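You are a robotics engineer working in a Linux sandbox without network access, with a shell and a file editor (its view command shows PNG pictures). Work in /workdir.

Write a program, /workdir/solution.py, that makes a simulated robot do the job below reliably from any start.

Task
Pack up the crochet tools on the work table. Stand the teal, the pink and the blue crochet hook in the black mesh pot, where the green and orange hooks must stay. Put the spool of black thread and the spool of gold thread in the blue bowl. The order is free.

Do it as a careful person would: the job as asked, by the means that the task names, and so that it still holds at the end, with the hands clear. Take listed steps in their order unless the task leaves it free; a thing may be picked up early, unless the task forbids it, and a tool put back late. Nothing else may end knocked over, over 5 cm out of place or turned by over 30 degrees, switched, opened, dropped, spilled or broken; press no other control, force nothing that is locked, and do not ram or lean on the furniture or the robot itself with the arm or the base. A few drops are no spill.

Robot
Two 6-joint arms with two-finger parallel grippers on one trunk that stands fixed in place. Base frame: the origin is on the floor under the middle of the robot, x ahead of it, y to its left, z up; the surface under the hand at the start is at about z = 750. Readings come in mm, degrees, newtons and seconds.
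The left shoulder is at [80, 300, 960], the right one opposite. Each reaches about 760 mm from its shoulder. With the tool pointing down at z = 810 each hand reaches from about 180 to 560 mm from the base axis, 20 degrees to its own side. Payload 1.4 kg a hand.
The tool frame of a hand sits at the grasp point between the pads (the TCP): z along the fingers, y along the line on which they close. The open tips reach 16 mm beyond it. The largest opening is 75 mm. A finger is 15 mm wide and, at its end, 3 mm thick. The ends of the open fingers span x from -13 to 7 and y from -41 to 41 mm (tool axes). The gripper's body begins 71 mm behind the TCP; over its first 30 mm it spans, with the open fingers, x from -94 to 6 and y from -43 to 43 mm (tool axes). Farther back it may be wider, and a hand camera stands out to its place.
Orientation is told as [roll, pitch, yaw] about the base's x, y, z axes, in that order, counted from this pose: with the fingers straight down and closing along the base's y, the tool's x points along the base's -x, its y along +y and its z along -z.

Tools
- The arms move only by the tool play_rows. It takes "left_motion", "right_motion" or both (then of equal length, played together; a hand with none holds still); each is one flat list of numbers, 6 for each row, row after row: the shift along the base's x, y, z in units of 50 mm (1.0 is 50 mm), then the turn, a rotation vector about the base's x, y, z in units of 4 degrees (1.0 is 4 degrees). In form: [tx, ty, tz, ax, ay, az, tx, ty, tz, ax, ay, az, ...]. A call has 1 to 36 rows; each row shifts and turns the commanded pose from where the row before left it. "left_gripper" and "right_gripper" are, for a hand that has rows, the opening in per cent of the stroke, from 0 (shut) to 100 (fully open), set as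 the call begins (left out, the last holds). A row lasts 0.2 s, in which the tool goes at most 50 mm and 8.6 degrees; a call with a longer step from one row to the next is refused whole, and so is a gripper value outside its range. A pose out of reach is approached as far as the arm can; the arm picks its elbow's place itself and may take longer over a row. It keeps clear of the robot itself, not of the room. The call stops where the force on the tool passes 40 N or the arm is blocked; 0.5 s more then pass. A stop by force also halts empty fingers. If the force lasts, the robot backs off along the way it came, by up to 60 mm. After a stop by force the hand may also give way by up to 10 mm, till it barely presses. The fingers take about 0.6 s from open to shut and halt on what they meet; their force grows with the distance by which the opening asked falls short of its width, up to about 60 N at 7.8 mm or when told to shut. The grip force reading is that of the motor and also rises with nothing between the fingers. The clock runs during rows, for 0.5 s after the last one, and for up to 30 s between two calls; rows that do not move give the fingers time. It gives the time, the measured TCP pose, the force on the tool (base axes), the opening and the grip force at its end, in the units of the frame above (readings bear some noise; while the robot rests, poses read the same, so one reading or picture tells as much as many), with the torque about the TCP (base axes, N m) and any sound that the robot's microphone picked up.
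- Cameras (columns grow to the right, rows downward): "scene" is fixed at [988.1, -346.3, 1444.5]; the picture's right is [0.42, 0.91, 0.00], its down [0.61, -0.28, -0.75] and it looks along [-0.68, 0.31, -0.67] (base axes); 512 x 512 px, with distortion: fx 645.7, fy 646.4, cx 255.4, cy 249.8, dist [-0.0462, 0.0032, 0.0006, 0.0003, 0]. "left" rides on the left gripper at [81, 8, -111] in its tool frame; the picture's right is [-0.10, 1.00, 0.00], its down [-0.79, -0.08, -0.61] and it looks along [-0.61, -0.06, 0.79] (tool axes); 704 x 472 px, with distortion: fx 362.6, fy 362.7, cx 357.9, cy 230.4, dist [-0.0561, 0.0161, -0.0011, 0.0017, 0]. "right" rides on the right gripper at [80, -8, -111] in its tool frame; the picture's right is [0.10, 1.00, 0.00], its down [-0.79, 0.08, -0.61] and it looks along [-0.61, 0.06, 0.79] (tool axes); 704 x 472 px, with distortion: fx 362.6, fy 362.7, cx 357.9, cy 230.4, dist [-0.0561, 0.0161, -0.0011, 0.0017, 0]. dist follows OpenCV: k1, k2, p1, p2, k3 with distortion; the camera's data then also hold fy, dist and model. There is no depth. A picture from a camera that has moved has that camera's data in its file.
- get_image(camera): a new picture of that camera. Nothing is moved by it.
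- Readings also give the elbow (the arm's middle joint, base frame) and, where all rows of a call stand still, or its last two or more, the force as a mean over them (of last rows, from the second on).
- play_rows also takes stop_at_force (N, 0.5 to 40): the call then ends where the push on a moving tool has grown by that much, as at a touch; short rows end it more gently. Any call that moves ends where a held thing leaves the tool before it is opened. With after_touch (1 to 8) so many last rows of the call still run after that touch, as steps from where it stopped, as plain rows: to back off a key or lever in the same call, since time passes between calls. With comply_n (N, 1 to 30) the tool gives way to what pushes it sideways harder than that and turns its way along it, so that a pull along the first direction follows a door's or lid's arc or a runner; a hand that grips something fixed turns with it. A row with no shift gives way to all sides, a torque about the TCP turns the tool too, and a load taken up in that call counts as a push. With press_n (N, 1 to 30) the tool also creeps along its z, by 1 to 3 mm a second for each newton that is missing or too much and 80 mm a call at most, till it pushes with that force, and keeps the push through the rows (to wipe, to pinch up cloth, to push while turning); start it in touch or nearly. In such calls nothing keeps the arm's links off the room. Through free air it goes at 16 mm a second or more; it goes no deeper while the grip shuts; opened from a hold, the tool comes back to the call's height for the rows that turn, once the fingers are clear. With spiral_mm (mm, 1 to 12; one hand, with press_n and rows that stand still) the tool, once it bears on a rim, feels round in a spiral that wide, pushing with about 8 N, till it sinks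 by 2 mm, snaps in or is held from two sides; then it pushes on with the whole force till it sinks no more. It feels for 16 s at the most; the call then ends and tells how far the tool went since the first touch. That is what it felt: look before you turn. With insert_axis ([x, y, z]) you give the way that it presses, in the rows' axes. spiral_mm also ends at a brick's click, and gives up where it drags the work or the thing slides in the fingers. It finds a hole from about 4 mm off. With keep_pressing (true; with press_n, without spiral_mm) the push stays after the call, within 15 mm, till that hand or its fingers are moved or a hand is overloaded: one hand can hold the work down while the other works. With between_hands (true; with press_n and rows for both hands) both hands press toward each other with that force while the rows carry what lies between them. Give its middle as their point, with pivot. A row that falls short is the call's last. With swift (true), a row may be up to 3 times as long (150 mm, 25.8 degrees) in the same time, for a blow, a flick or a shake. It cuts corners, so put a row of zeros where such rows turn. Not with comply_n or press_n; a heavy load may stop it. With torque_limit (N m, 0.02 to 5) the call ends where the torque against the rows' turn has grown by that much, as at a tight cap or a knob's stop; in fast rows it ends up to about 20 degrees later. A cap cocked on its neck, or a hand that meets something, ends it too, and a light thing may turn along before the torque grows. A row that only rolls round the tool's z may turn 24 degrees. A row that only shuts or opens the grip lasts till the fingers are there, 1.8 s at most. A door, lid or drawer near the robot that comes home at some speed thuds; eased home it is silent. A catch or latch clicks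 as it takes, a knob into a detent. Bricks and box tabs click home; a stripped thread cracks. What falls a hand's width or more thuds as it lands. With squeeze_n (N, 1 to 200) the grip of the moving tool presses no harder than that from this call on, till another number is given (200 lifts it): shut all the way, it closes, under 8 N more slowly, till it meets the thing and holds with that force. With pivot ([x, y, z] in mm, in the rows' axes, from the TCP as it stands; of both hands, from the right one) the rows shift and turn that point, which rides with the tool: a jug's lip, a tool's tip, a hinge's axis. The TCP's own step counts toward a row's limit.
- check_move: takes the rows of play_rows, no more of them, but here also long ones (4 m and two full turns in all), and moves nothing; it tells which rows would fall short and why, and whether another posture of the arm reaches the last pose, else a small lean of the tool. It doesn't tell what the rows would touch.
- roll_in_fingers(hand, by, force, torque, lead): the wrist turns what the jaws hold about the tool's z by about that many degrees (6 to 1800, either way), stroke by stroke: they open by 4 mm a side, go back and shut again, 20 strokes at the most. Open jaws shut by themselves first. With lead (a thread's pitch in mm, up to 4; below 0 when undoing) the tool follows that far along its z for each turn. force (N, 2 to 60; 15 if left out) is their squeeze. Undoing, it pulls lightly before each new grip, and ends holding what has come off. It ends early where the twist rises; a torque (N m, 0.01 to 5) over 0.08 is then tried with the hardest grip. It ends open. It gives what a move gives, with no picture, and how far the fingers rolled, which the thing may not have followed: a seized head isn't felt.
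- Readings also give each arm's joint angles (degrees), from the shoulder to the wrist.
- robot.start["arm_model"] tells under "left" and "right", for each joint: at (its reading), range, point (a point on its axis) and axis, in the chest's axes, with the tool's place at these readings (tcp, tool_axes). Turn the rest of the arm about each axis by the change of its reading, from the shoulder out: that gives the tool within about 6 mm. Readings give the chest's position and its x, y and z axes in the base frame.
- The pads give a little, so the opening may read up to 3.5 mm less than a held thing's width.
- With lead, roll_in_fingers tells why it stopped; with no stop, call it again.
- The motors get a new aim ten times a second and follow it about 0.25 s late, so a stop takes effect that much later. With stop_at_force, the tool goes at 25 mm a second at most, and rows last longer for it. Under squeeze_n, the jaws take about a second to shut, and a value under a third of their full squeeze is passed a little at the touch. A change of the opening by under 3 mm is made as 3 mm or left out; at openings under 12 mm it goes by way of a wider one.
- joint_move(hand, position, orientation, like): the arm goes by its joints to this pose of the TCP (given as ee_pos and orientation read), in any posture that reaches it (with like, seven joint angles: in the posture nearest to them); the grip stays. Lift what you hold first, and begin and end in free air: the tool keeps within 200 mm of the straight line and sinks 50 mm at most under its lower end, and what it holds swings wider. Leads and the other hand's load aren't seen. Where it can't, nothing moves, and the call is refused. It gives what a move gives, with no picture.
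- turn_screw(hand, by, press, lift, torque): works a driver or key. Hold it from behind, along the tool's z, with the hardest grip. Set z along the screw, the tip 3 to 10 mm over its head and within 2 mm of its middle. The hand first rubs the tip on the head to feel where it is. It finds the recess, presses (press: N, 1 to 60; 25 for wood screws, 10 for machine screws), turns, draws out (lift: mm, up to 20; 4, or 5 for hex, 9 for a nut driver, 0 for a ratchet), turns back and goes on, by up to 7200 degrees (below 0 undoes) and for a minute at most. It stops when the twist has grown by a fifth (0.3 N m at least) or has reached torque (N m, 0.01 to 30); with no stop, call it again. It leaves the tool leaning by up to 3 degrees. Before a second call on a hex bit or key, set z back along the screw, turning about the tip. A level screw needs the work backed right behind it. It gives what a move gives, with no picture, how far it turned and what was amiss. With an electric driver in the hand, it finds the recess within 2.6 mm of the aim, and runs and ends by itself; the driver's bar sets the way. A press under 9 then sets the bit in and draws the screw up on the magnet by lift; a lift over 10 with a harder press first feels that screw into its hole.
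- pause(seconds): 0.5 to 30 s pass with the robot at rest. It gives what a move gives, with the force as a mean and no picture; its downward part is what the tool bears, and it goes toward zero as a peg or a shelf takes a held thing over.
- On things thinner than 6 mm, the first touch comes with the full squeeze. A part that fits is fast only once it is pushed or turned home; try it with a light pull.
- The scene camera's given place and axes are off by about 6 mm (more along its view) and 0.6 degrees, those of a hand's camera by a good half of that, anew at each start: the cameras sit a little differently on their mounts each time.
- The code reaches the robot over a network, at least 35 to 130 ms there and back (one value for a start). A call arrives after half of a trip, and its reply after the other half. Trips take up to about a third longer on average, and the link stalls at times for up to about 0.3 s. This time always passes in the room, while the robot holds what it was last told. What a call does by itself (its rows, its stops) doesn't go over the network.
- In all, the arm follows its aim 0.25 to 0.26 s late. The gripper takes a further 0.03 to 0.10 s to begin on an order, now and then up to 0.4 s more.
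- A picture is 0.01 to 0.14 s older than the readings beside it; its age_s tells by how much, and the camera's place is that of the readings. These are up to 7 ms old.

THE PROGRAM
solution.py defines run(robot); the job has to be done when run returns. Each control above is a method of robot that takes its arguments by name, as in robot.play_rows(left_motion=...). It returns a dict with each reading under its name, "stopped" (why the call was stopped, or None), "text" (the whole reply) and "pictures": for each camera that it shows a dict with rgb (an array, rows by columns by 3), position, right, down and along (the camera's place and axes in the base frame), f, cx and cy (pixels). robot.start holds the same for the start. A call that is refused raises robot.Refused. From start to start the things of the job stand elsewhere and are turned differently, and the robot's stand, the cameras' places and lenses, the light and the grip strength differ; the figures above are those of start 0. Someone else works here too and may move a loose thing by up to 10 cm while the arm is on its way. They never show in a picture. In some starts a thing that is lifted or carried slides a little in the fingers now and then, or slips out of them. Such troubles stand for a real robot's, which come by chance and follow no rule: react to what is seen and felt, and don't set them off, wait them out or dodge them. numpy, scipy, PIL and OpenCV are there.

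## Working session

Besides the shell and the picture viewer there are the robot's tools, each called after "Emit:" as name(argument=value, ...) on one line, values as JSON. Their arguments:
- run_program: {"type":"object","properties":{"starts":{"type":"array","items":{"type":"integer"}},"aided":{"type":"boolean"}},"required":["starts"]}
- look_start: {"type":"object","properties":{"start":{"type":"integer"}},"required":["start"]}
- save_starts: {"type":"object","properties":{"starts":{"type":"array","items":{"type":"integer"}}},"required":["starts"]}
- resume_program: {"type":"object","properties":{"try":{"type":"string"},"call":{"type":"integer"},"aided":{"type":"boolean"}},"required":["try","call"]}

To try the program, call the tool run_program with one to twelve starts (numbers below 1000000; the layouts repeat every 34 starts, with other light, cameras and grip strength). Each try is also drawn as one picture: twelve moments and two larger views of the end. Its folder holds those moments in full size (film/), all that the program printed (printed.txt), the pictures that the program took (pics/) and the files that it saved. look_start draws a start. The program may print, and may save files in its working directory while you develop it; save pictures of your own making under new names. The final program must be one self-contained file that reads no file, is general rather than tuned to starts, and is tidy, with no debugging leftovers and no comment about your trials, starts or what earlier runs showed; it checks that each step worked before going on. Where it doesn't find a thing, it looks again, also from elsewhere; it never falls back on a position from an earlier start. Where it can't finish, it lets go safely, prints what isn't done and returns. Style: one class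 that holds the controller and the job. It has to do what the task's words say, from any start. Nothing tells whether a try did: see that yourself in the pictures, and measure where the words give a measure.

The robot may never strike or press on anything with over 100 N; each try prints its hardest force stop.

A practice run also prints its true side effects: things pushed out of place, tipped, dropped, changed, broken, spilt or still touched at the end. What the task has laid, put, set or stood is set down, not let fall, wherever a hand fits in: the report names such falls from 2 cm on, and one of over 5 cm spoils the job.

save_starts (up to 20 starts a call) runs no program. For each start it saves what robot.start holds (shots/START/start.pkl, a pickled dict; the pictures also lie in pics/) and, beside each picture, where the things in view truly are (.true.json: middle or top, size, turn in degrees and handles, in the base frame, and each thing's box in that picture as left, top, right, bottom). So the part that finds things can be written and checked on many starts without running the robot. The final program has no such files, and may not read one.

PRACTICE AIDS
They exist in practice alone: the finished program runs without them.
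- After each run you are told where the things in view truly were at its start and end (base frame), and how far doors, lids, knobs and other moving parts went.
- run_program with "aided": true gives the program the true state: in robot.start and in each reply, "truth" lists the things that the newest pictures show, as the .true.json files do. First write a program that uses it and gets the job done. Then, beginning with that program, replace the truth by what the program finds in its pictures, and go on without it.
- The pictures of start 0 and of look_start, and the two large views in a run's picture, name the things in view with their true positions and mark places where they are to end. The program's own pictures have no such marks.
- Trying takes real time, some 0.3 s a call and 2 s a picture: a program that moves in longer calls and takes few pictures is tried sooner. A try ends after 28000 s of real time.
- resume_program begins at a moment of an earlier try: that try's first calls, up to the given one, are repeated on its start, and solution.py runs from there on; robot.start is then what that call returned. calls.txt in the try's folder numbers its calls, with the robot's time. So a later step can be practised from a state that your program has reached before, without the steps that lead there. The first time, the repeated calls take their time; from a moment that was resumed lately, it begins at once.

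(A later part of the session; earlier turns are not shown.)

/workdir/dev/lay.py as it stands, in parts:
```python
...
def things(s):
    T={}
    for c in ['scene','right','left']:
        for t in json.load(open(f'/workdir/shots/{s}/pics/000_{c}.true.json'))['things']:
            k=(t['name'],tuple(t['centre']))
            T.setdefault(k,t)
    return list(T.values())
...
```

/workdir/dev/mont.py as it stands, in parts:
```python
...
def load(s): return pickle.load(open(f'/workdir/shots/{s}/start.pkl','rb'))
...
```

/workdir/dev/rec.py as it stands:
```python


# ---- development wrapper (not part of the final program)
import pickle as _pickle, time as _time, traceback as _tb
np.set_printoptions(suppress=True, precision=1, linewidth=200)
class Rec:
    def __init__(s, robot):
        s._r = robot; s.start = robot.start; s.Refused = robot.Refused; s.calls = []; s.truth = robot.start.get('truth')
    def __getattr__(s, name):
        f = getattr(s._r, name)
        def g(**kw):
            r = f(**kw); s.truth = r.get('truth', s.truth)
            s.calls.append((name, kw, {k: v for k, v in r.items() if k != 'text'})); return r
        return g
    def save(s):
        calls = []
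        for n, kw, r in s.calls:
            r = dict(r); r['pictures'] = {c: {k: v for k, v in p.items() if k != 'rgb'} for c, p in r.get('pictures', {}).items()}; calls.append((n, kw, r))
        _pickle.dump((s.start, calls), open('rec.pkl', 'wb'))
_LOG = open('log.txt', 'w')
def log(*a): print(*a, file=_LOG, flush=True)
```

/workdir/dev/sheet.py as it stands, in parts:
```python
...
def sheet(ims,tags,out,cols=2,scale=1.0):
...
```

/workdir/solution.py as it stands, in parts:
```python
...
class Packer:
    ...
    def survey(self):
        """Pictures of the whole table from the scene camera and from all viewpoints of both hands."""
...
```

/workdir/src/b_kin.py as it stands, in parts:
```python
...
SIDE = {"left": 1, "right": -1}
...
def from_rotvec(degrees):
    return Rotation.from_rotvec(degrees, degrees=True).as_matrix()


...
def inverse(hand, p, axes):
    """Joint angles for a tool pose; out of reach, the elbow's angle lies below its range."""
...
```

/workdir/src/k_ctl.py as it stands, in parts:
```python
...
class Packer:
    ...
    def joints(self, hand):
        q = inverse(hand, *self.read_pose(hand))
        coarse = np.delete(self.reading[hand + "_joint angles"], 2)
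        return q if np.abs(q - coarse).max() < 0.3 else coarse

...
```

```bash
cd /workdir && cat dev/sheet.py dev/lay.py dev/mont.py; ls runs/006_start4 runs/006_start4/pics shots/3; cat runs/006_start4/log.txt | head -60; python -c "
import sys; sys.path.insert(0,'dev')
from lay import things
for t in things(4): print(t)
"
```

```text
import sys,pickle,cv2,numpy as np
def sheet(ims,tags,out,cols=2,scale=1.0):
    H=max(i.shape[0] for i in ims);W=max(i.shape[1] for i in ims)
    T=[]
    for im,t in zip(ims,tags):
        c=np.zeros((H,W,3),np.uint8); c[:im.shape[0],:im.shape[1]]=im
        if scale!=1: c=cv2.resize(c,None,fx=scale,fy=scale,interpolation=cv2.INTER_AREA if scale<1 else cv2.INTER_CUBIC)
        cv2.putText(c,str(t),(4,16),0,0.55,(255,255,0),2); T.append(c)
    while len(T)%cols: T.append(T[0]*0)
    cv2.imwrite(out,np.vstack([np.hstack(T[i:i+cols]) for i in range(0,len(T),cols)])[...,::-1])
if __name__=='__main__':
    L=pickle.load(open(sys.argv[1]+'/log.pkl','rb'))
    idx=eval(sys.argv[2]) if len(sys.argv)>2 else range(len(L))
    sheet([L[i]['pic']['rgb'] for i in idx],[f"{i} {L[i]['cam']} {L[i]['tag']}" for i in idx],'/workdir/dev/o.png',int(sys.argv[3]) if len(sys.argv)>3 else 2,float(sys.argv[4]) if len(sys.argv)>4 else 1)
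import json,pickle,numpy as np
def things(s):
    T={}
    for c in ['scene','right','left']:
        for t in json.load(open(f'/workdir/shots/{s}/pics/000_{c}.true.json'))['things']:
            k=(t['name'],tuple(t['centre']))
            T.setdefault(k,t)
    return list(T.values())
if __name__=='__main__':
  for s in range(40):
    st=pickle.load(open(f'/workdir/shots/{s}/start.pkl','rb'))
    T=things(s)
    print('==',s,'cam',st['pictures']['scene']['position'],round(st['pictures']['scene']['f']),'L',st['left_ee_pos'],'R',st['right_ee_pos'],st['chest position'])
    for n in ['crochet hook','thread spool','hook pot','sorting bowl']:
        print('   ',n,[(tuple(int(v) for v in t['centre']),int(t['size'][1]),int(t['yaw']),t['tilt']) for t in T if t['name']==n])
import pickle,sys,cv2,numpy as np
def load(s): return pickle.load(open(f'/workdir/shots/{s}/start.pkl','rb'))
if __name__=='__main__':
    for k,rng in enumerate([range(0,9),range(9,18)]):
        ims=[]
        for s in rng:
            im=load(s)['pictures']['scene']['rgb'].copy()
            cv2.putText(im,str(s),(5,25),0,0.9,(255,0,0),2)
            ims.append(im)
        M=np.vstack([np.hstack(ims[i:i+3]) for i in range(0,9,3)])
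        cv2.imwrite(f'dev/m{k}.png',M[...,::-1])
runs/006_start4:
calls.txt
film
film.png
log.txt
pics
printed.txt
rec.pkl
solution.py

runs/006_start4/pics:
000_left.json
000_left.png
000_right.json
000_right.png
000_scene.json
000_scene.png
003_scene.json
003_scene.png
005_left.json
005_left.png
008_left.json
008_left.png
010_left.json
010_left.png
013_left.json
013_left.png
015_left.json
015_left.png
018_left.json
018_left.png
022_right.json
022_right.png
024_right.json
024_right.png
027_right.json
027_right.png
029_right.json
029_right.png
032_right.json
032_right.png
034_right.json
034_right.png
047_left.json
047_left.png
060_left.json
060_left.png
071_left.json
071_left.png
080_left.json
080_left.png
093_right.json
093_right.png
104_right.json
104_right.png
115_right.json
115_right.png
124_right.json
124_right.png

shots/3:
pics
start.pkl
survey 42.32335305213928 calib 12.357565879821777 placed 13
left [  84.     5.6 -115.3] [-0.59  0.35 -1.26  4.13 -2.28  5.87 12.39  4.96 -1.46  0.04  0.1   0.41  0.62  0.44  0.21 -1.13 -0.21  0.01 -0.3 ]
right [  77.8  -10.  -111. ] [ 0.23 -0.87 -0.44 -2.27  1.62  1.62 -7.95 -0.02 -1.89  0.04  0.11  0.38  0.64  0.42 -0.32 -0.67 -0.07 -0.18  0.33]
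left target [450. 120. 850.] [ 31.8  41.4  76.9  57.5  92.3 -64.6]
   err [ 1.5 -2.4  5.7] [-0.5 -0.5  0.6] dq [-0.1  0.4  0.8 -0.4  0.1 -0.7] cmd-read [-0.1  0.4  0.8 -0.4  0.1 -0.7]
   err [-0.3 -0.2 -0.1] [-0.1  0.1 -0.1] dq [-0.  -0.   0.  -0.   0.1  0.1] cmd-read [-0.1  0.3  0.8 -0.5  0.2 -0.6]
   err [-0.2  0.2 -0.2] [-0.1  0.1 -0.1] dq [ 0.   0.  -0.1  0.   0.1  0.2] cmd-read [-0.1  0.4  0.7 -0.5  0.3 -0.4]
   err [-0.2  0.8 -0.6] [ 0.2 -0.1 -0.2] dq [-0.   0.1 -0.4  0.3 -0.2  0.1] cmd-read [-0.1  0.5  0.4 -0.2  0.1 -0.2]
   err [-0.3  0.8 -0.7] [ 0.1 -0.  -0.1] dq [ 0.   0.1 -0.3  0.2 -0.1  0.2] cmd-read [-0.   0.5  0.  -0.  -0.  -0. ]
   err [-0.4  0.  -0.6] [ 0.2 -0.  -0.2] dq [-0.1 -0.  -0.1  0.  -0.2  0.1] cmd-read [-0.1  0.5 -0.1  0.  -0.2  0. ]
   registered True [ 0.4 -2.1  3.6] [ 0.97  0.45 -0.26] tcp [-0.9 -0.1  2.2]
left target [420.  80. 820.] [ 38.3  43.1  81.1  51.6  92.3 -58.1]
   err [ 1.8 -1.5  6.6] [-0.5 -0.6 -0.1] dq [-0.   0.7  0.4 -0.4  0.1  0.1] cmd-read [-0.   0.7  0.4 -0.4  0.1  0.1]
   err [0.7 0.  0.1] [-0.2  0.  -0. ] dq [0.1 0.  0.  0.1 0.2 0.1] cmd-read [ 0.1  0.8  0.3 -0.2  0.3  0.2]
   err [ 0.2 -0.4  0.2] [ 0.1 -0.  -0.1] dq [-0.1 -0.1  0.2 -0.1 -0.1  0.1] cmd-read [ 0.1  0.7  0.5 -0.3  0.2  0.3]
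   err [ 0.2 -0.4  0.1] [ 0.1 -0.  -0.1] dq [-0.1 -0.1  0.2 -0.1 -0.1  0.1] cmd-read [ 0.   0.6  0.7 -0.4  0.1  0.4]
   err [-0.9  0.6 -0.9] [0.2 0.2 0.1] dq [-0.  -0.1 -0.1 -0.1 -0.1 -0.1] cmd-read [-0.   0.5  0.6 -0.5  0.1  0.3]
   err [-1.3  0.4 -1.7] [ 0.2  0.3 -0. ] dq [-0.1 -0.2 -0.1 -0.   0.  -0. ] cmd-read [-0.1  0.4  0.4 -0.5  0.1  0.2]
   registered True [0.5 0.4 3.3] [ 0.74  0.79 -0.6 ] tcp [-2.   2.   2.3]
left target [700.  90. 930.] [19.7 55.4 48.4 16.3 93.2 -5.2]
   err [-3.3 -2.   6.3] [ 0.2 -0.2 -0.5] dq [-0.3  1.1 -0.7 -0.3  0.1  0.3] cmd-read [-0.3  1.1 -0.7 -0.3  0.1  0.3]
   err [-0.8 -0.4 -0.4] [-0.  -0.   0.1] dq [-0.1  0.3 -0.6  0.4 -0.2 -0.1] cmd-read [-0.3  1.4 -1.4  0.2 -0.1  0.2]
   err [ 1.  -0.8 -0.9] [-0.1 -0.2  0.1] dq [-0.1 -0.2 -0.1  0.5 -0.1 -0.1] cmd-read [-0.4  1.2 -1.5  0.6 -0.2  0.1]
   err [2.4 0.3 1.5] [-0.3 -0.1 -0. ] dq [ 0.2 -0.6  1.3 -0.5  0.3 -0.1] cmd-read [-0.2  0.6 -0.1  0.1  0.1  0. ]
   err [ 1.2  1.2 -1.9] [0.1 0.3 0.2] dq [ 0.1 -0.6  0.9 -0.5 -0.1 -0.1] cmd-read [-0.1 -0.   0.8 -0.5  0.  -0.1]
   err [ -2.3   0.7 -14.2] [0.5 1.3 0.1] dq [-0.  -0.8 -0.9  0.3 -0.1 -0. ] cmd-read [-0.1 -0.8 -0.1 -0.2 -0.1 -0.2]
   registered True [ 5.8 -6.5  7.7] [ 0.61  1.13 -0.61] tcp [ 5.3 -7.9  4.5]
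left target [740.  60. 930.] [ 20.8  58.8  55.  -10.9  92.5  -5.8]
   err [ 1.3  2.9 12.4] [-0.2 -0.4  0.5] dq [ 0.2  0.8  0.8 -1.1 -0.2 -0.1] cmd-read [ 0.2  0.8  0.8 -1.1 -0.2 -0.1]
   err [-0.8  1.1 -0.8] [-0.1 -0.1 -0. ] dq [ 0.1  0.3 -0.9  0.7  0.1 -0. ] cmd-read [ 0.3  1.2 -0.1 -0.5 -0.1 -0.1]
   err [-1.3  0.4 -3. ] [ 0.   0.1 -0.1] dq [ 0.   0.2 -1.   0.7  0.1  0. ] cmd-read [ 0.3  1.4 -1.1  0.2  0.  -0.1]
   err [ 1.  -1.1 -0.9] [-0.1 -0.2 -0. ] dq [-0.1 -0.4  0.4  0.2 -0.  -0. ] cmd-read [ 0.3  1.  -0.8  0.4  0.  -0.2]
   err [ 1.1 -1.  -0.7] [-0.1 -0.2 -0.1] dq [-0.  -0.4  0.5  0.2  0.1 -0. ] cmd-read [ 0.3  0.6 -0.3  0.6  0.1 -0.2]
   err [ 0.5 -0.8 -1.5] [0.1 0.1 0.1] dq [-0.1 -0.4  0.5 -0.2 -0.2 -0. ] cmd-read [ 0.2  0.2  0.2  0.4 -0.  -0.2]
   registered False [0. 0. 0.] [0. 0. 0.] tcp [0. 0. 0.]
right target [ 450. -120.  850.] [ 29.1  46.4  69.5  66.8  88.4 -62.2]
   err [1.9 0.3 8.2] [ 0.2 -0.5 -0.5] dq [ 0.1  0.4  1.2 -1.1 -0.  -0.4] cmd-read [ 0.1  0.4  1.2 -1.1 -0.  -0.4]
   err [ 0.4 -0.2 -1.2] [ 0.  0. -0.] dq [ 0.  -0.1 -0.   0.2  0.   0. ] cmd-read [ 0.2  0.4  1.  -0.8  0.  -0.4]
   err [-0.9 -0.8 -2.6] [-0.1  0.2 -0. ] dq [ 0.  -0.1 -0.4  0.3  0.  -0. ] cmd-read [ 0.2  0.3  0.6 -0.5  0.  -0.4]
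   err [-1.2 -0.8 -2.5] [-0.2  0.2 -0. ] dq [-0.  -0.1 -0.5  0.3 -0.1 -0. ] cmd-read [ 0.2  0.2  0.1 -0.2 -0.  -0.5]
   err [-0.5  1.2 -0.2] [-0.1  0.   0.2] dq [-0.2 -0.1  0.1 -0.  -0.1 -0. ] cmd-read [-0.   0.1  0.2 -0.3 -0.1 -0.5]
   err [-0.3  0.5 -0.5] [-0.1  0.1  0.2] dq [-0.1 -0.1  0.1 -0.1 -0.   0.1] cmd-read [-0.1 -0.   0.3 -0.4 -0.2 -0.5]
   registered True [2.1 1.5 3.4] [-1.03  1.01 -0.19] tcp [ 0.3 -0.5  2.2]
right target [420. -80. 820.] [ 35.4  47.4  74.7  60.5  88.4 -56. ]
   err [1.8 1.4 6.2] [ 0.5 -0.6  0.3] dq [-0.   0.7  0.3 -0.2  0.   0.2] cmd-read [-0.   0.7  0.3 -0.2  0.   0.2]
   err [-0.9 -0.7 -1.8] [-0.1 -0.   0. ] dq [-0.   0.1 -0.5  0.4 -0.1  0. ] cmd-read [-0.1  0.8 -0.3  0.2 -0.1  0.2]
   err [-0.7 -0.7 -2.1] [-0.1  0.2  0. ] dq [ 0.  -0.2 -0.2  0.2 -0.   0.1] cmd-read [-0.   0.6 -0.5  0.3 -0.1  0.3]
   err [0.3 0.1 0. ] [-0.  -0.  -0.3] dq [ 0.  -0.1  0.2 -0.1 -0.  -0.2] cmd-read [-0.   0.5 -0.3  0.2 -0.2  0.1]
   err [0.3 0.1 0. ] [-0.  -0.  -0.3] dq [ 0.  -0.1  0.2 -0.1 -0.  -0.2] cmd-read [-0.   0.4 -0.1  0.2 -0.2 -0.2]
   err [ 0.7  0.4 -0.5] [0.  0.1 0.2] dq [ 0.  -0.2  0.3 -0.1  0.1  0.2] cmd-read [ 0.   0.2  0.2  0.  -0.1  0. ]
   registered True [-0.7 -1.7 -0.1] [-0.27  0.15  0.19] tcp [-1.2 -2.3 -0.5]
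right target [700. -90. 930.] [17.7 65.6 30.2 31.1 88.3 -1.6]
   err [-1.3  4.2 11.5] [-0.1 -0.9  0.4] dq [-0.4  0.8  0.6 -0.5 -0.3  0.3] cmd-read [-0.4  0.8  0.6 -0.5 -0.3  0.3]
   err [ 1.1 -1.1 -2. ] [ 0.1  0.2 -0.3] dq [ 0.1 -0.8  1.2 -0.6 -0.1 -0.2] cmd-read [-0.3  0.2  1.3 -0.9 -0.3 -0. ]
   err [ 0.5 -0.9 -4.3] [-0.   0.4 -0.3] dq [ 0.1 -0.7  0.7 -0.4 -0.1 -0.2] cmd-read [-0.2 -0.5  2.  -1.2 -0.4 -0.2]
   err [-1.5 -0.7 -9.5] [-0.1  0.7  0.1] dq [ 0.1  0.3 -2.4  1.4  0.2 -0. ] cmd-read [-0.2 -0.2 -0.4  0.1 -0.1 -0.2]
   err [ 1.1 -0.4  7.3] [ 0.4 -0.8  0. ] dq [ 0.1  0.8 -0.5  0.6  0.2 -0. ] cmd-read [-0.1  0.7 -1.   0.8  0.  -0.2]
   err [0.8 0.5 3.6] [ 0.2 -0.3  0.1] dq [ 0.  -0.3  1.2 -0.6  0.2  0. ] cmd-read [-0.   0.5  0.   0.3  0.2 -0.2]
   registered True [ 0.5  0.1 -2.1] [0.49 0.02 0.72] tcp [-0.2  1.7 -1.7]
right target [740. -60. 930.] [18.8 66.8 41.   2.  87.5 -1.9]
{'name': 'crochet hook', 'centre': [649.0, 102.0, 752.0], 'size': [148.0, 6.0, 4.0], 'yaw': -6.0, 'tilt': 0, 'foot_top_z': [750.0, 754.0], 'box': [167, 392, 255, 437]}
{'name': 'hook pot', 'centre': [620.0, -220.0, 799.0], 'size': [80.0, 80.0, 98.0], 'yaw': 0.0, 'tilt': 0, 'foot_top_z': [750.0, 848.0], 'box': [104, 231, 156, 300]}
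{'name': 'crochet hook', 'centre': [441.0, 184.0, 752.0], 'size': [150.0, 7.0, 4.0], 'yaw': 98.0, 'tilt': 0, 'foot_top_z': [750.0, 754.0], 'box': [316, 355, 393, 413]}
{'name': 'crochet hook', 'centre': [480.0, 95.0, 753.0], 'size': [150.0, 9.0, 6.0], 'yaw': 90.0, 'tilt': 0, 'foot_top_z': [750.0, 756.0], 'box': [269, 329, 329, 389]}
{'name': 'thread spool', 'centre': [717.0, 6.0, 778.0], 'size': [20.0, 20.0, 56.0], 'yaw': 147.0, 'tilt': 0, 'foot_top_z': [750.0, 806.0], 'box': [131, 366, 149, 399]}
{'name': 'sorting bowl', 'centre': [504.0, -81.0, 773.0], 'size': [110.0, 107.0, 46.0], 'yaw': -77.0, 'tilt': 0, 'foot_top_z': [750.0, 796.0], 'box': [194, 264, 256, 315]}
{'name': 'thread spool', 'centre': [536.0, 99.0, 778.0], 'size': [20.0, 20.0, 56.0], 'yaw': -109.0, 'tilt': 0, 'foot_top_z': [750.0, 806.0], 'box': [265, 349, 279, 383]}
{'name': 'crochet hook', 'centre': [611.0, -210.0, 817.0], 'size': [150.0, 7.0, 5.0], 'yaw': 95.0, 'tilt': 55, 'foot_top_z': [754.0, 880.0], 'box': [129, 244, 144, 273]}
{'name': 'crochet hook', 'centre': [627.0, -209.0, 817.0], 'size': [150.0, 6.0, 4.0], 'yaw': 96.0, 'tilt': 55, 'foot_top_z': [754.0, 879.0], 'box': [121, 248, 137, 277]}
{'name': 'fringed eye patch', 'centre': [696.0, 279.0, 752.0], 'corners': [[659.0, 404.0, 752.0], [564.0, 291.0, 752.0], [713.0, 157.0, 752.0], [826.0, 295.0, 752.0]], 'top_z': 752.0, 'own_corners': [[581.0, 226.0, 752.0], [778.0, 174.0, 752.0], [815.0, 316.0, 752.0], [623.0, 391.0, 752.0]], 'lies_open': 1.0, 'box': [154, 453, 354, 516]}
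{'name': 'wool needle', 'centre': [565.0, 40.0, 751.0], 'size': [72.0, 5.0, 3.0], 'yaw': 158.0, 'tilt': 0, 'foot_top_z': [750.0, 753.0], 'box': [214, 356, 257, 365]}
{'name': 'banded yarn skein', 'centre': [662.0, -95.0, 774.0], 'corners': [[706.0, -54.0, 772.0], [602.0, -109.0, 777.0], [619.0, -136.0, 775.0], [724.0, -77.0, 773.0]], 'top_z': 801.0, 'box': [112, 297, 172, 361]}
{'name': 'part-used yarn skein', 'centre': [736.0, -128.0, 769.0], 'corners': [[756.0, -88.0, 767.0], [687.0, -145.0, 770.0], [717.0, -173.0, 774.0], [784.0, -106.0, 774.0]], 'top_z': 790.0, 'box': [70, 309, 119, 364]}
{'name': 'yarn skein', 'centre': [653.0, 9.0, 770.0], 'corners': [[656.0, 60.0, 776.0], [614.0, -39.0, 764.0], [642.0, -51.0, 764.0], [696.0, 36.0, 775.0]], 'top_z': 795.0, 'box': [155, 335, 199, 398]}
{'name': 'yarn tangle', 'centre': [760.0, -62.0, 762.0], 'corners': [[776.0, -45.0, 764.0], [727.0, -52.0, 761.0], [727.0, -73.0, 761.0], [788.0, -63.0, 764.0]], 'top_z': 774.0, 'box': [78, 355, 126, 391]}
```

View /workdir/start0/pics/000_scene.png

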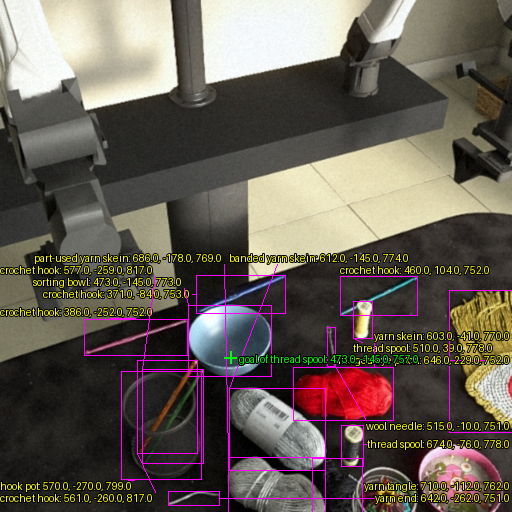

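```bash
cd /workdir && python -c "
import sys,glob,cv2; sys.path.insert(0,'dev')
from sheet import sheet
fs=sorted(glob.glob('runs/006_start4/pics/0[0-3]*.png'))[3:16]
print(fs)
ims=[cv2.imread(f)[...,::-1] for f in fs]
sheet(ims[1:7],[f[-13:] for f in fs[1:7]],'dev/o.png',2,1)
sheet(ims[7:13],[f[-13:] for f in fs[7:13]],'dev/o2.png',2,1)
"
```

```text
['runs/006_start4/pics/003_scene.png', 'runs/006_start4/pics/005_left.png', 'runs/006_start4/pics/008_left.png', 'runs/006_start4/pics/010_left.png', 'runs/006_start4/pics/013_left.png', 'runs/006_start4/pics/015_left.png', 'runs/006_start4/pics/018_left.png', 'runs/006_start4/pics/022_right.png', 'runs/006_start4/pics/024_right.png', 'runs/006_start4/pics/027_right.png', 'runs/006_start4/pics/029_right.png', 'runs/006_start4/pics/032_right.png', 'runs/006_start4/pics/034_right.png']
```

View /workdir/dev/o.png

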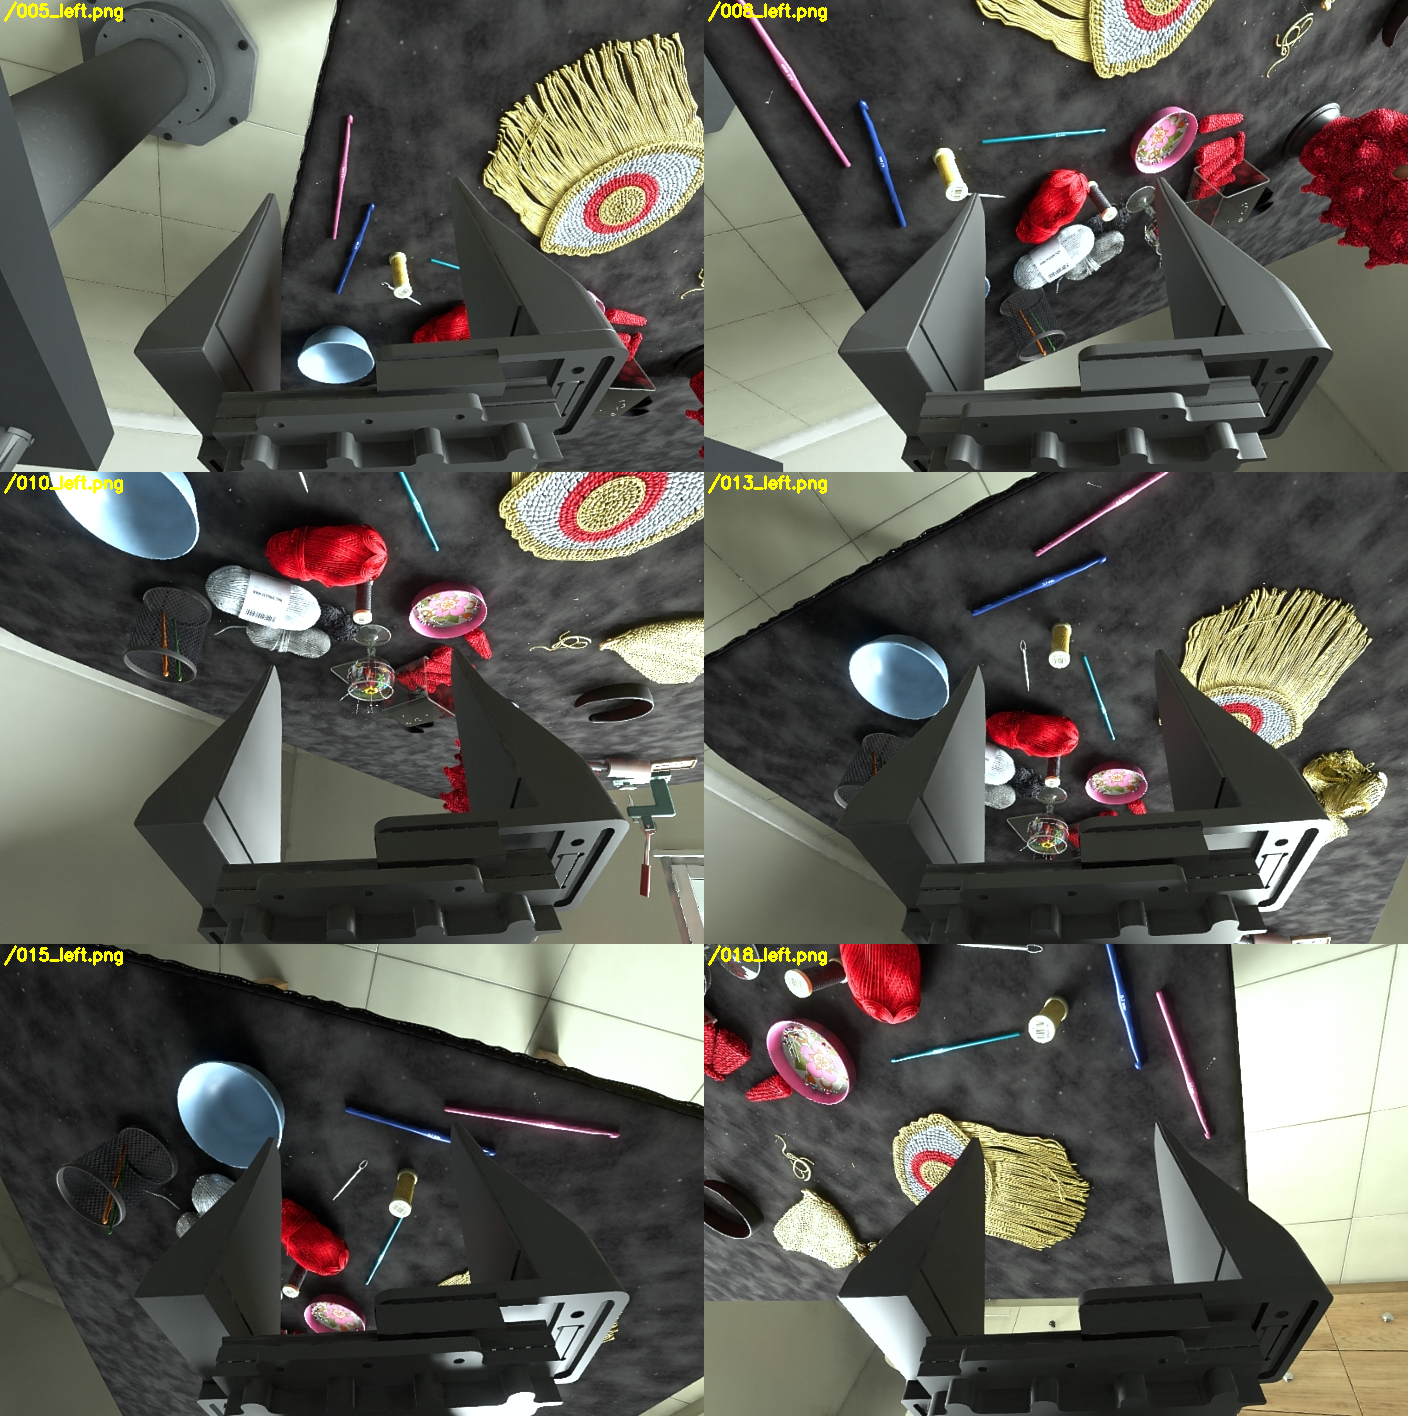

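View /workdir/dev/o2.png

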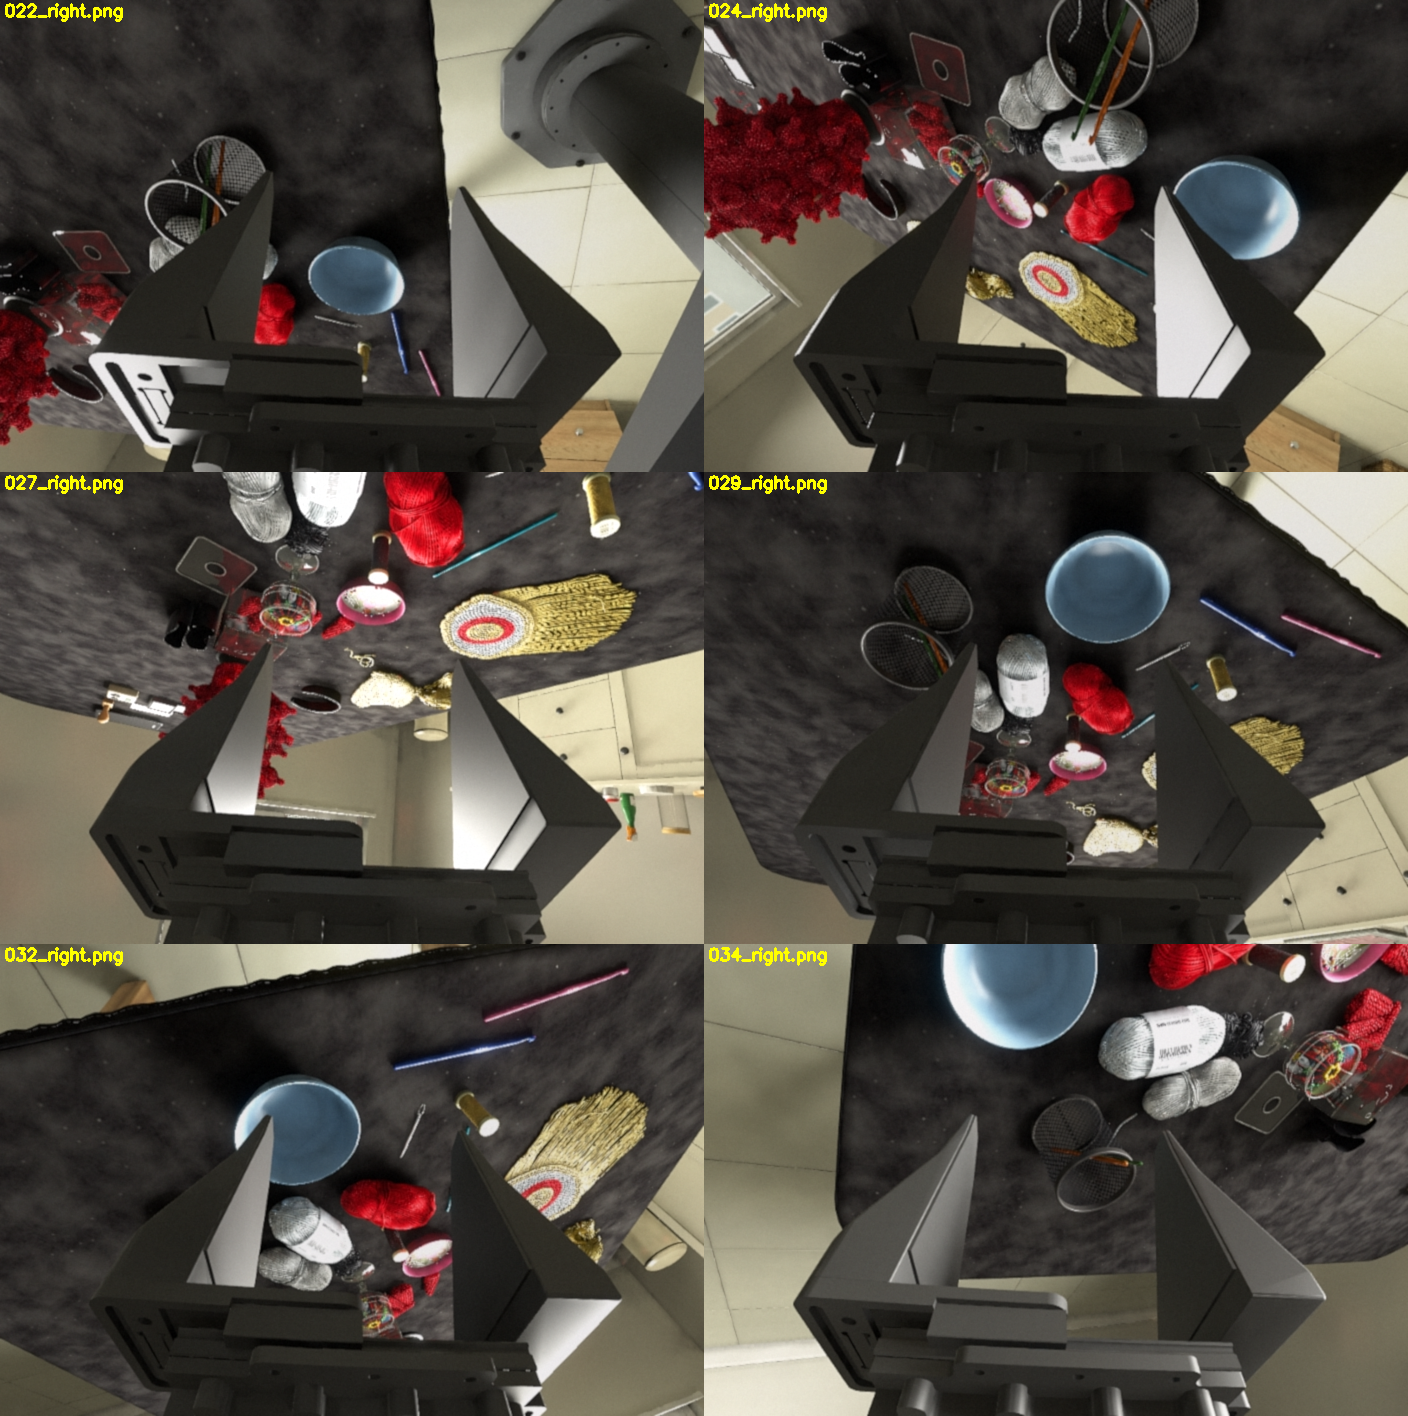

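```bash
cd /workdir && cat > dev/core.py <<'EOF'
import glob,pickle,os,sys,cv2
def src(*names):
    return "\n".join(open(f'/workdir/src/{n}').read() for n in names)
exec(compile(src(*sorted(f for f in os.listdir('/workdir/src') if f.endswith('.py'))),'core_src','exec'))
np.set_printoptions(suppress=True, precision=1, linewidth=200)
def load_rec(d):
    start,calls=pickle.load(open(d+'/rec.pkl','rb'))
    for i,(n,kw,r) in enumerate(calls):
        for c,p in r.get('pictures',{}).items():
            f=f'{d}/pics/{i+1:03d}_{c}.png'
            if os.path.exists(f): p['rgb']=cv2.imread(f)[...,::-1].copy()
    return start,calls
class Refused(Exception): pass
class Replay:
    """Hands out the recorded replies in order."""
    def __init__(s,d):
        s.start,s.calls=load_rec(d); s.i=0; s.Refused=Refused
    def __getattr__(s,name):
        def g(**kw):
            n,k,r=s.calls[s.i]; s.i+=1
            assert n==name,(n,name,s.i)
            return r
        return g
EOF
cat > dev/fr.py <<'EOF'
from core import *
for d in ['runs/006_start4','runs/006_start12']:
    start,calls=pickle.load(open(d+'/rec.pkl','rb'))
    class R: pass
    R.start=start
    m=Packer(R); cmd=dict(m.command); D={h:[] for h in SIDE}
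    for n,kw,r in calls:
        if n!='play_rows': continue
        for h in SIDE:
            if h+'_motion' in kw:
                rows=np.reshape(kw[h+'_motion'],(-1,6)); Q=[inverse(h,*cmd[h])]
                for row in rows:
                    cmd[h]=(cmd[h][0]+50*row[:3],from_rotvec(4*row[3:])@cmd[h][1]); Q.append(inverse(h,*cmd[h]))
                q0=m.joints(h); m.reading=r; q=m.joints(h)
                if len(rows)>3 and np.abs(rows[-1]).max()<1e-6: D[h].append((Q[-1]-Q[0],Q[-1]-q))
    for h in SIDE:
        dq=np.array([a for a,b in D[h]]); lag=np.array([b for a,b in D[h]])
        print(d,h)
        for j in range(6):
            print('  J',j+1,'+',np.round(lag[dq[:,j]>2,j],2).tolist(),' -',np.round(lag[dq[:,j]<-2,j],2).tolist())
EOF
python dev/fr.py
```

```text
runs/006_start4 left
  J 1 + [0.25, -0.1, 0.25, 0.26, 0.08, 0.09, 0.09]  - [-0.2, -0.29, -0.25, -0.26, -0.37]
  J 2 + [0.67, 0.61, 0.81, 0.47, 0.37, 0.74, 1.09, 0.84]  - [-1.11, -0.86, -0.53, -0.22, -0.55, -1.06, -0.18]
  J 3 + [1.12, 0.42, -0.08, 0.01, 0.79, 0.45, 0.38, 0.81, 0.16]  - [-0.62, -0.53, -0.83, -0.08, 0.07, -0.14, 0.11, -0.69]
  J 4 + [-0.56, 0.71, -0.13, 0.07, -0.27, -0.13, -0.11, 0.04]  - [-0.15, -0.14, 0.01, -0.35, -0.43, -0.42, -0.35, -0.29, -1.15]
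  J 5 + [0.21, 0.29, 0.19, 0.1]  - [-0.44, -0.24, -0.37, -0.14]
  J 6 + [0.34, 0.35, 0.24, 0.18, 0.2, 0.29]  - [-0.41, -0.48, -0.38, -0.46, -0.68, -0.24]
runs/006_start4 right
  J 1 + [0.2, 0.38, 0.23, 0.18, 0.11, 0.23, 0.12]  - [-0.23, -0.18, -0.53, -0.45, -0.13]
  J 2 + [0.51, 0.86, 0.15, 0.05, 0.71, 0.77]  - [-0.65, -1.14, -0.52, -0.52, -1.11, -0.13]
  J 3 + [0.35, 0.64, 0.1, 0.37, 1.17, 0.28, 0.27, 0.39, -0.24]  - [-0.4, -0.98, 0.68, -0.15, 0.57, -1.06, -0.08, 0.57]
  J 4 + [0.19, -0.36, 0.25, 0.13, -0.29, 0.85, 0.0, 0.69]  - [-0.48, -0.41, -0.24, -0.42, -1.05, -0.29, -0.22, -0.5, -0.28]
  J 5 + [0.35, 0.12, 0.49]  - [-0.07, -0.39, -0.32, -0.35]
  J 6 + [0.54, 0.47, 0.16, 0.51, 0.36, 0.26]  - [-0.34, -0.23, -0.17, -0.74, -0.42, -0.09]
runs/006_start12 left
  J 1 + [0.49, 0.12, 0.32, 0.25, 0.29, 0.18, 0.06]  - [-0.34, -0.21, -0.37, -0.17, -0.25]
  J 2 + [0.72, 0.7, 1.11, 0.93, 0.79, 0.71, 1.26, 1.32]  - [-0.82, -0.82, -0.52, -0.7, -0.68, -0.22]
  J 3 + [0.33, 0.26, -0.36, 0.56, 0.17, -0.01, 0.14, -0.59, -0.44]  - [-0.49, -0.7, -1.35, -0.18, -0.98, -0.63, -0.84, -1.37]
  J 4 + [0.09, 0.8, 0.39, 0.02, 0.47, 0.28, 0.6, 0.61]  - [-0.11, -0.26, 0.24, -0.32, -0.21, 0.07, 0.05, 0.37, -0.2]
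  J 5 + [0.46, 0.43, 0.55]  - [-0.32, -0.13, -0.33, -0.36]
  J 6 + [0.42, 0.44, 0.45, 0.36, -0.02, 0.35]  - [-0.54, -0.26, -0.27, -0.67, -0.52, -0.22]
runs/006_start12 right
  J 1 + [0.24, 0.05, 0.21, 0.16, 0.39, 0.15, -0.05]  - [-0.22, -0.23, -0.38, -0.38, -0.33]
  J 2 + [0.5, 0.77, 1.13, 1.2, 0.55, 0.8, 1.03, 0.69]  - [-0.5, -0.82, -0.5, -0.16, -0.49, -1.05, -0.5]
  J 3 + [0.34, 0.35, -0.03, -0.32, 0.43, 0.19, 0.09, 0.74, 0.47]  - [-0.43, -0.64, -1.52, -0.09, -1.27, -0.81, -0.36, -0.82]
  J 4 + [0.22, 0.9, 0.21, 0.46, 0.82, 0.51, 0.08, 0.24]  - [-0.21, 0.04, -0.18, -0.22, -0.21, -0.03, 0.14, -0.26, -0.63]
  J 5 + [0.38, 0.29, 0.15]  - [-0.2, -0.37, -0.29, -0.31]
  J 6 + [0.24, 0.25, 0.34, 0.07, 0.1, 0.28]  - [-0.33, -0.09, -0.28, -0.29, -0.57, -0.24]
```

```bash
cd /workdir && cat > dev/e4.py <<'EOF'
def run(robot):
    r = Rec(robot); m = Packer(r)
    try: m.survey()
    except Exception: log(_tb.format_exc()); print('EXC')
    r.save()
EOF
cat src/*.py dev/rec.py dev/e4.py > solution.py
```

```text
(no output)
```

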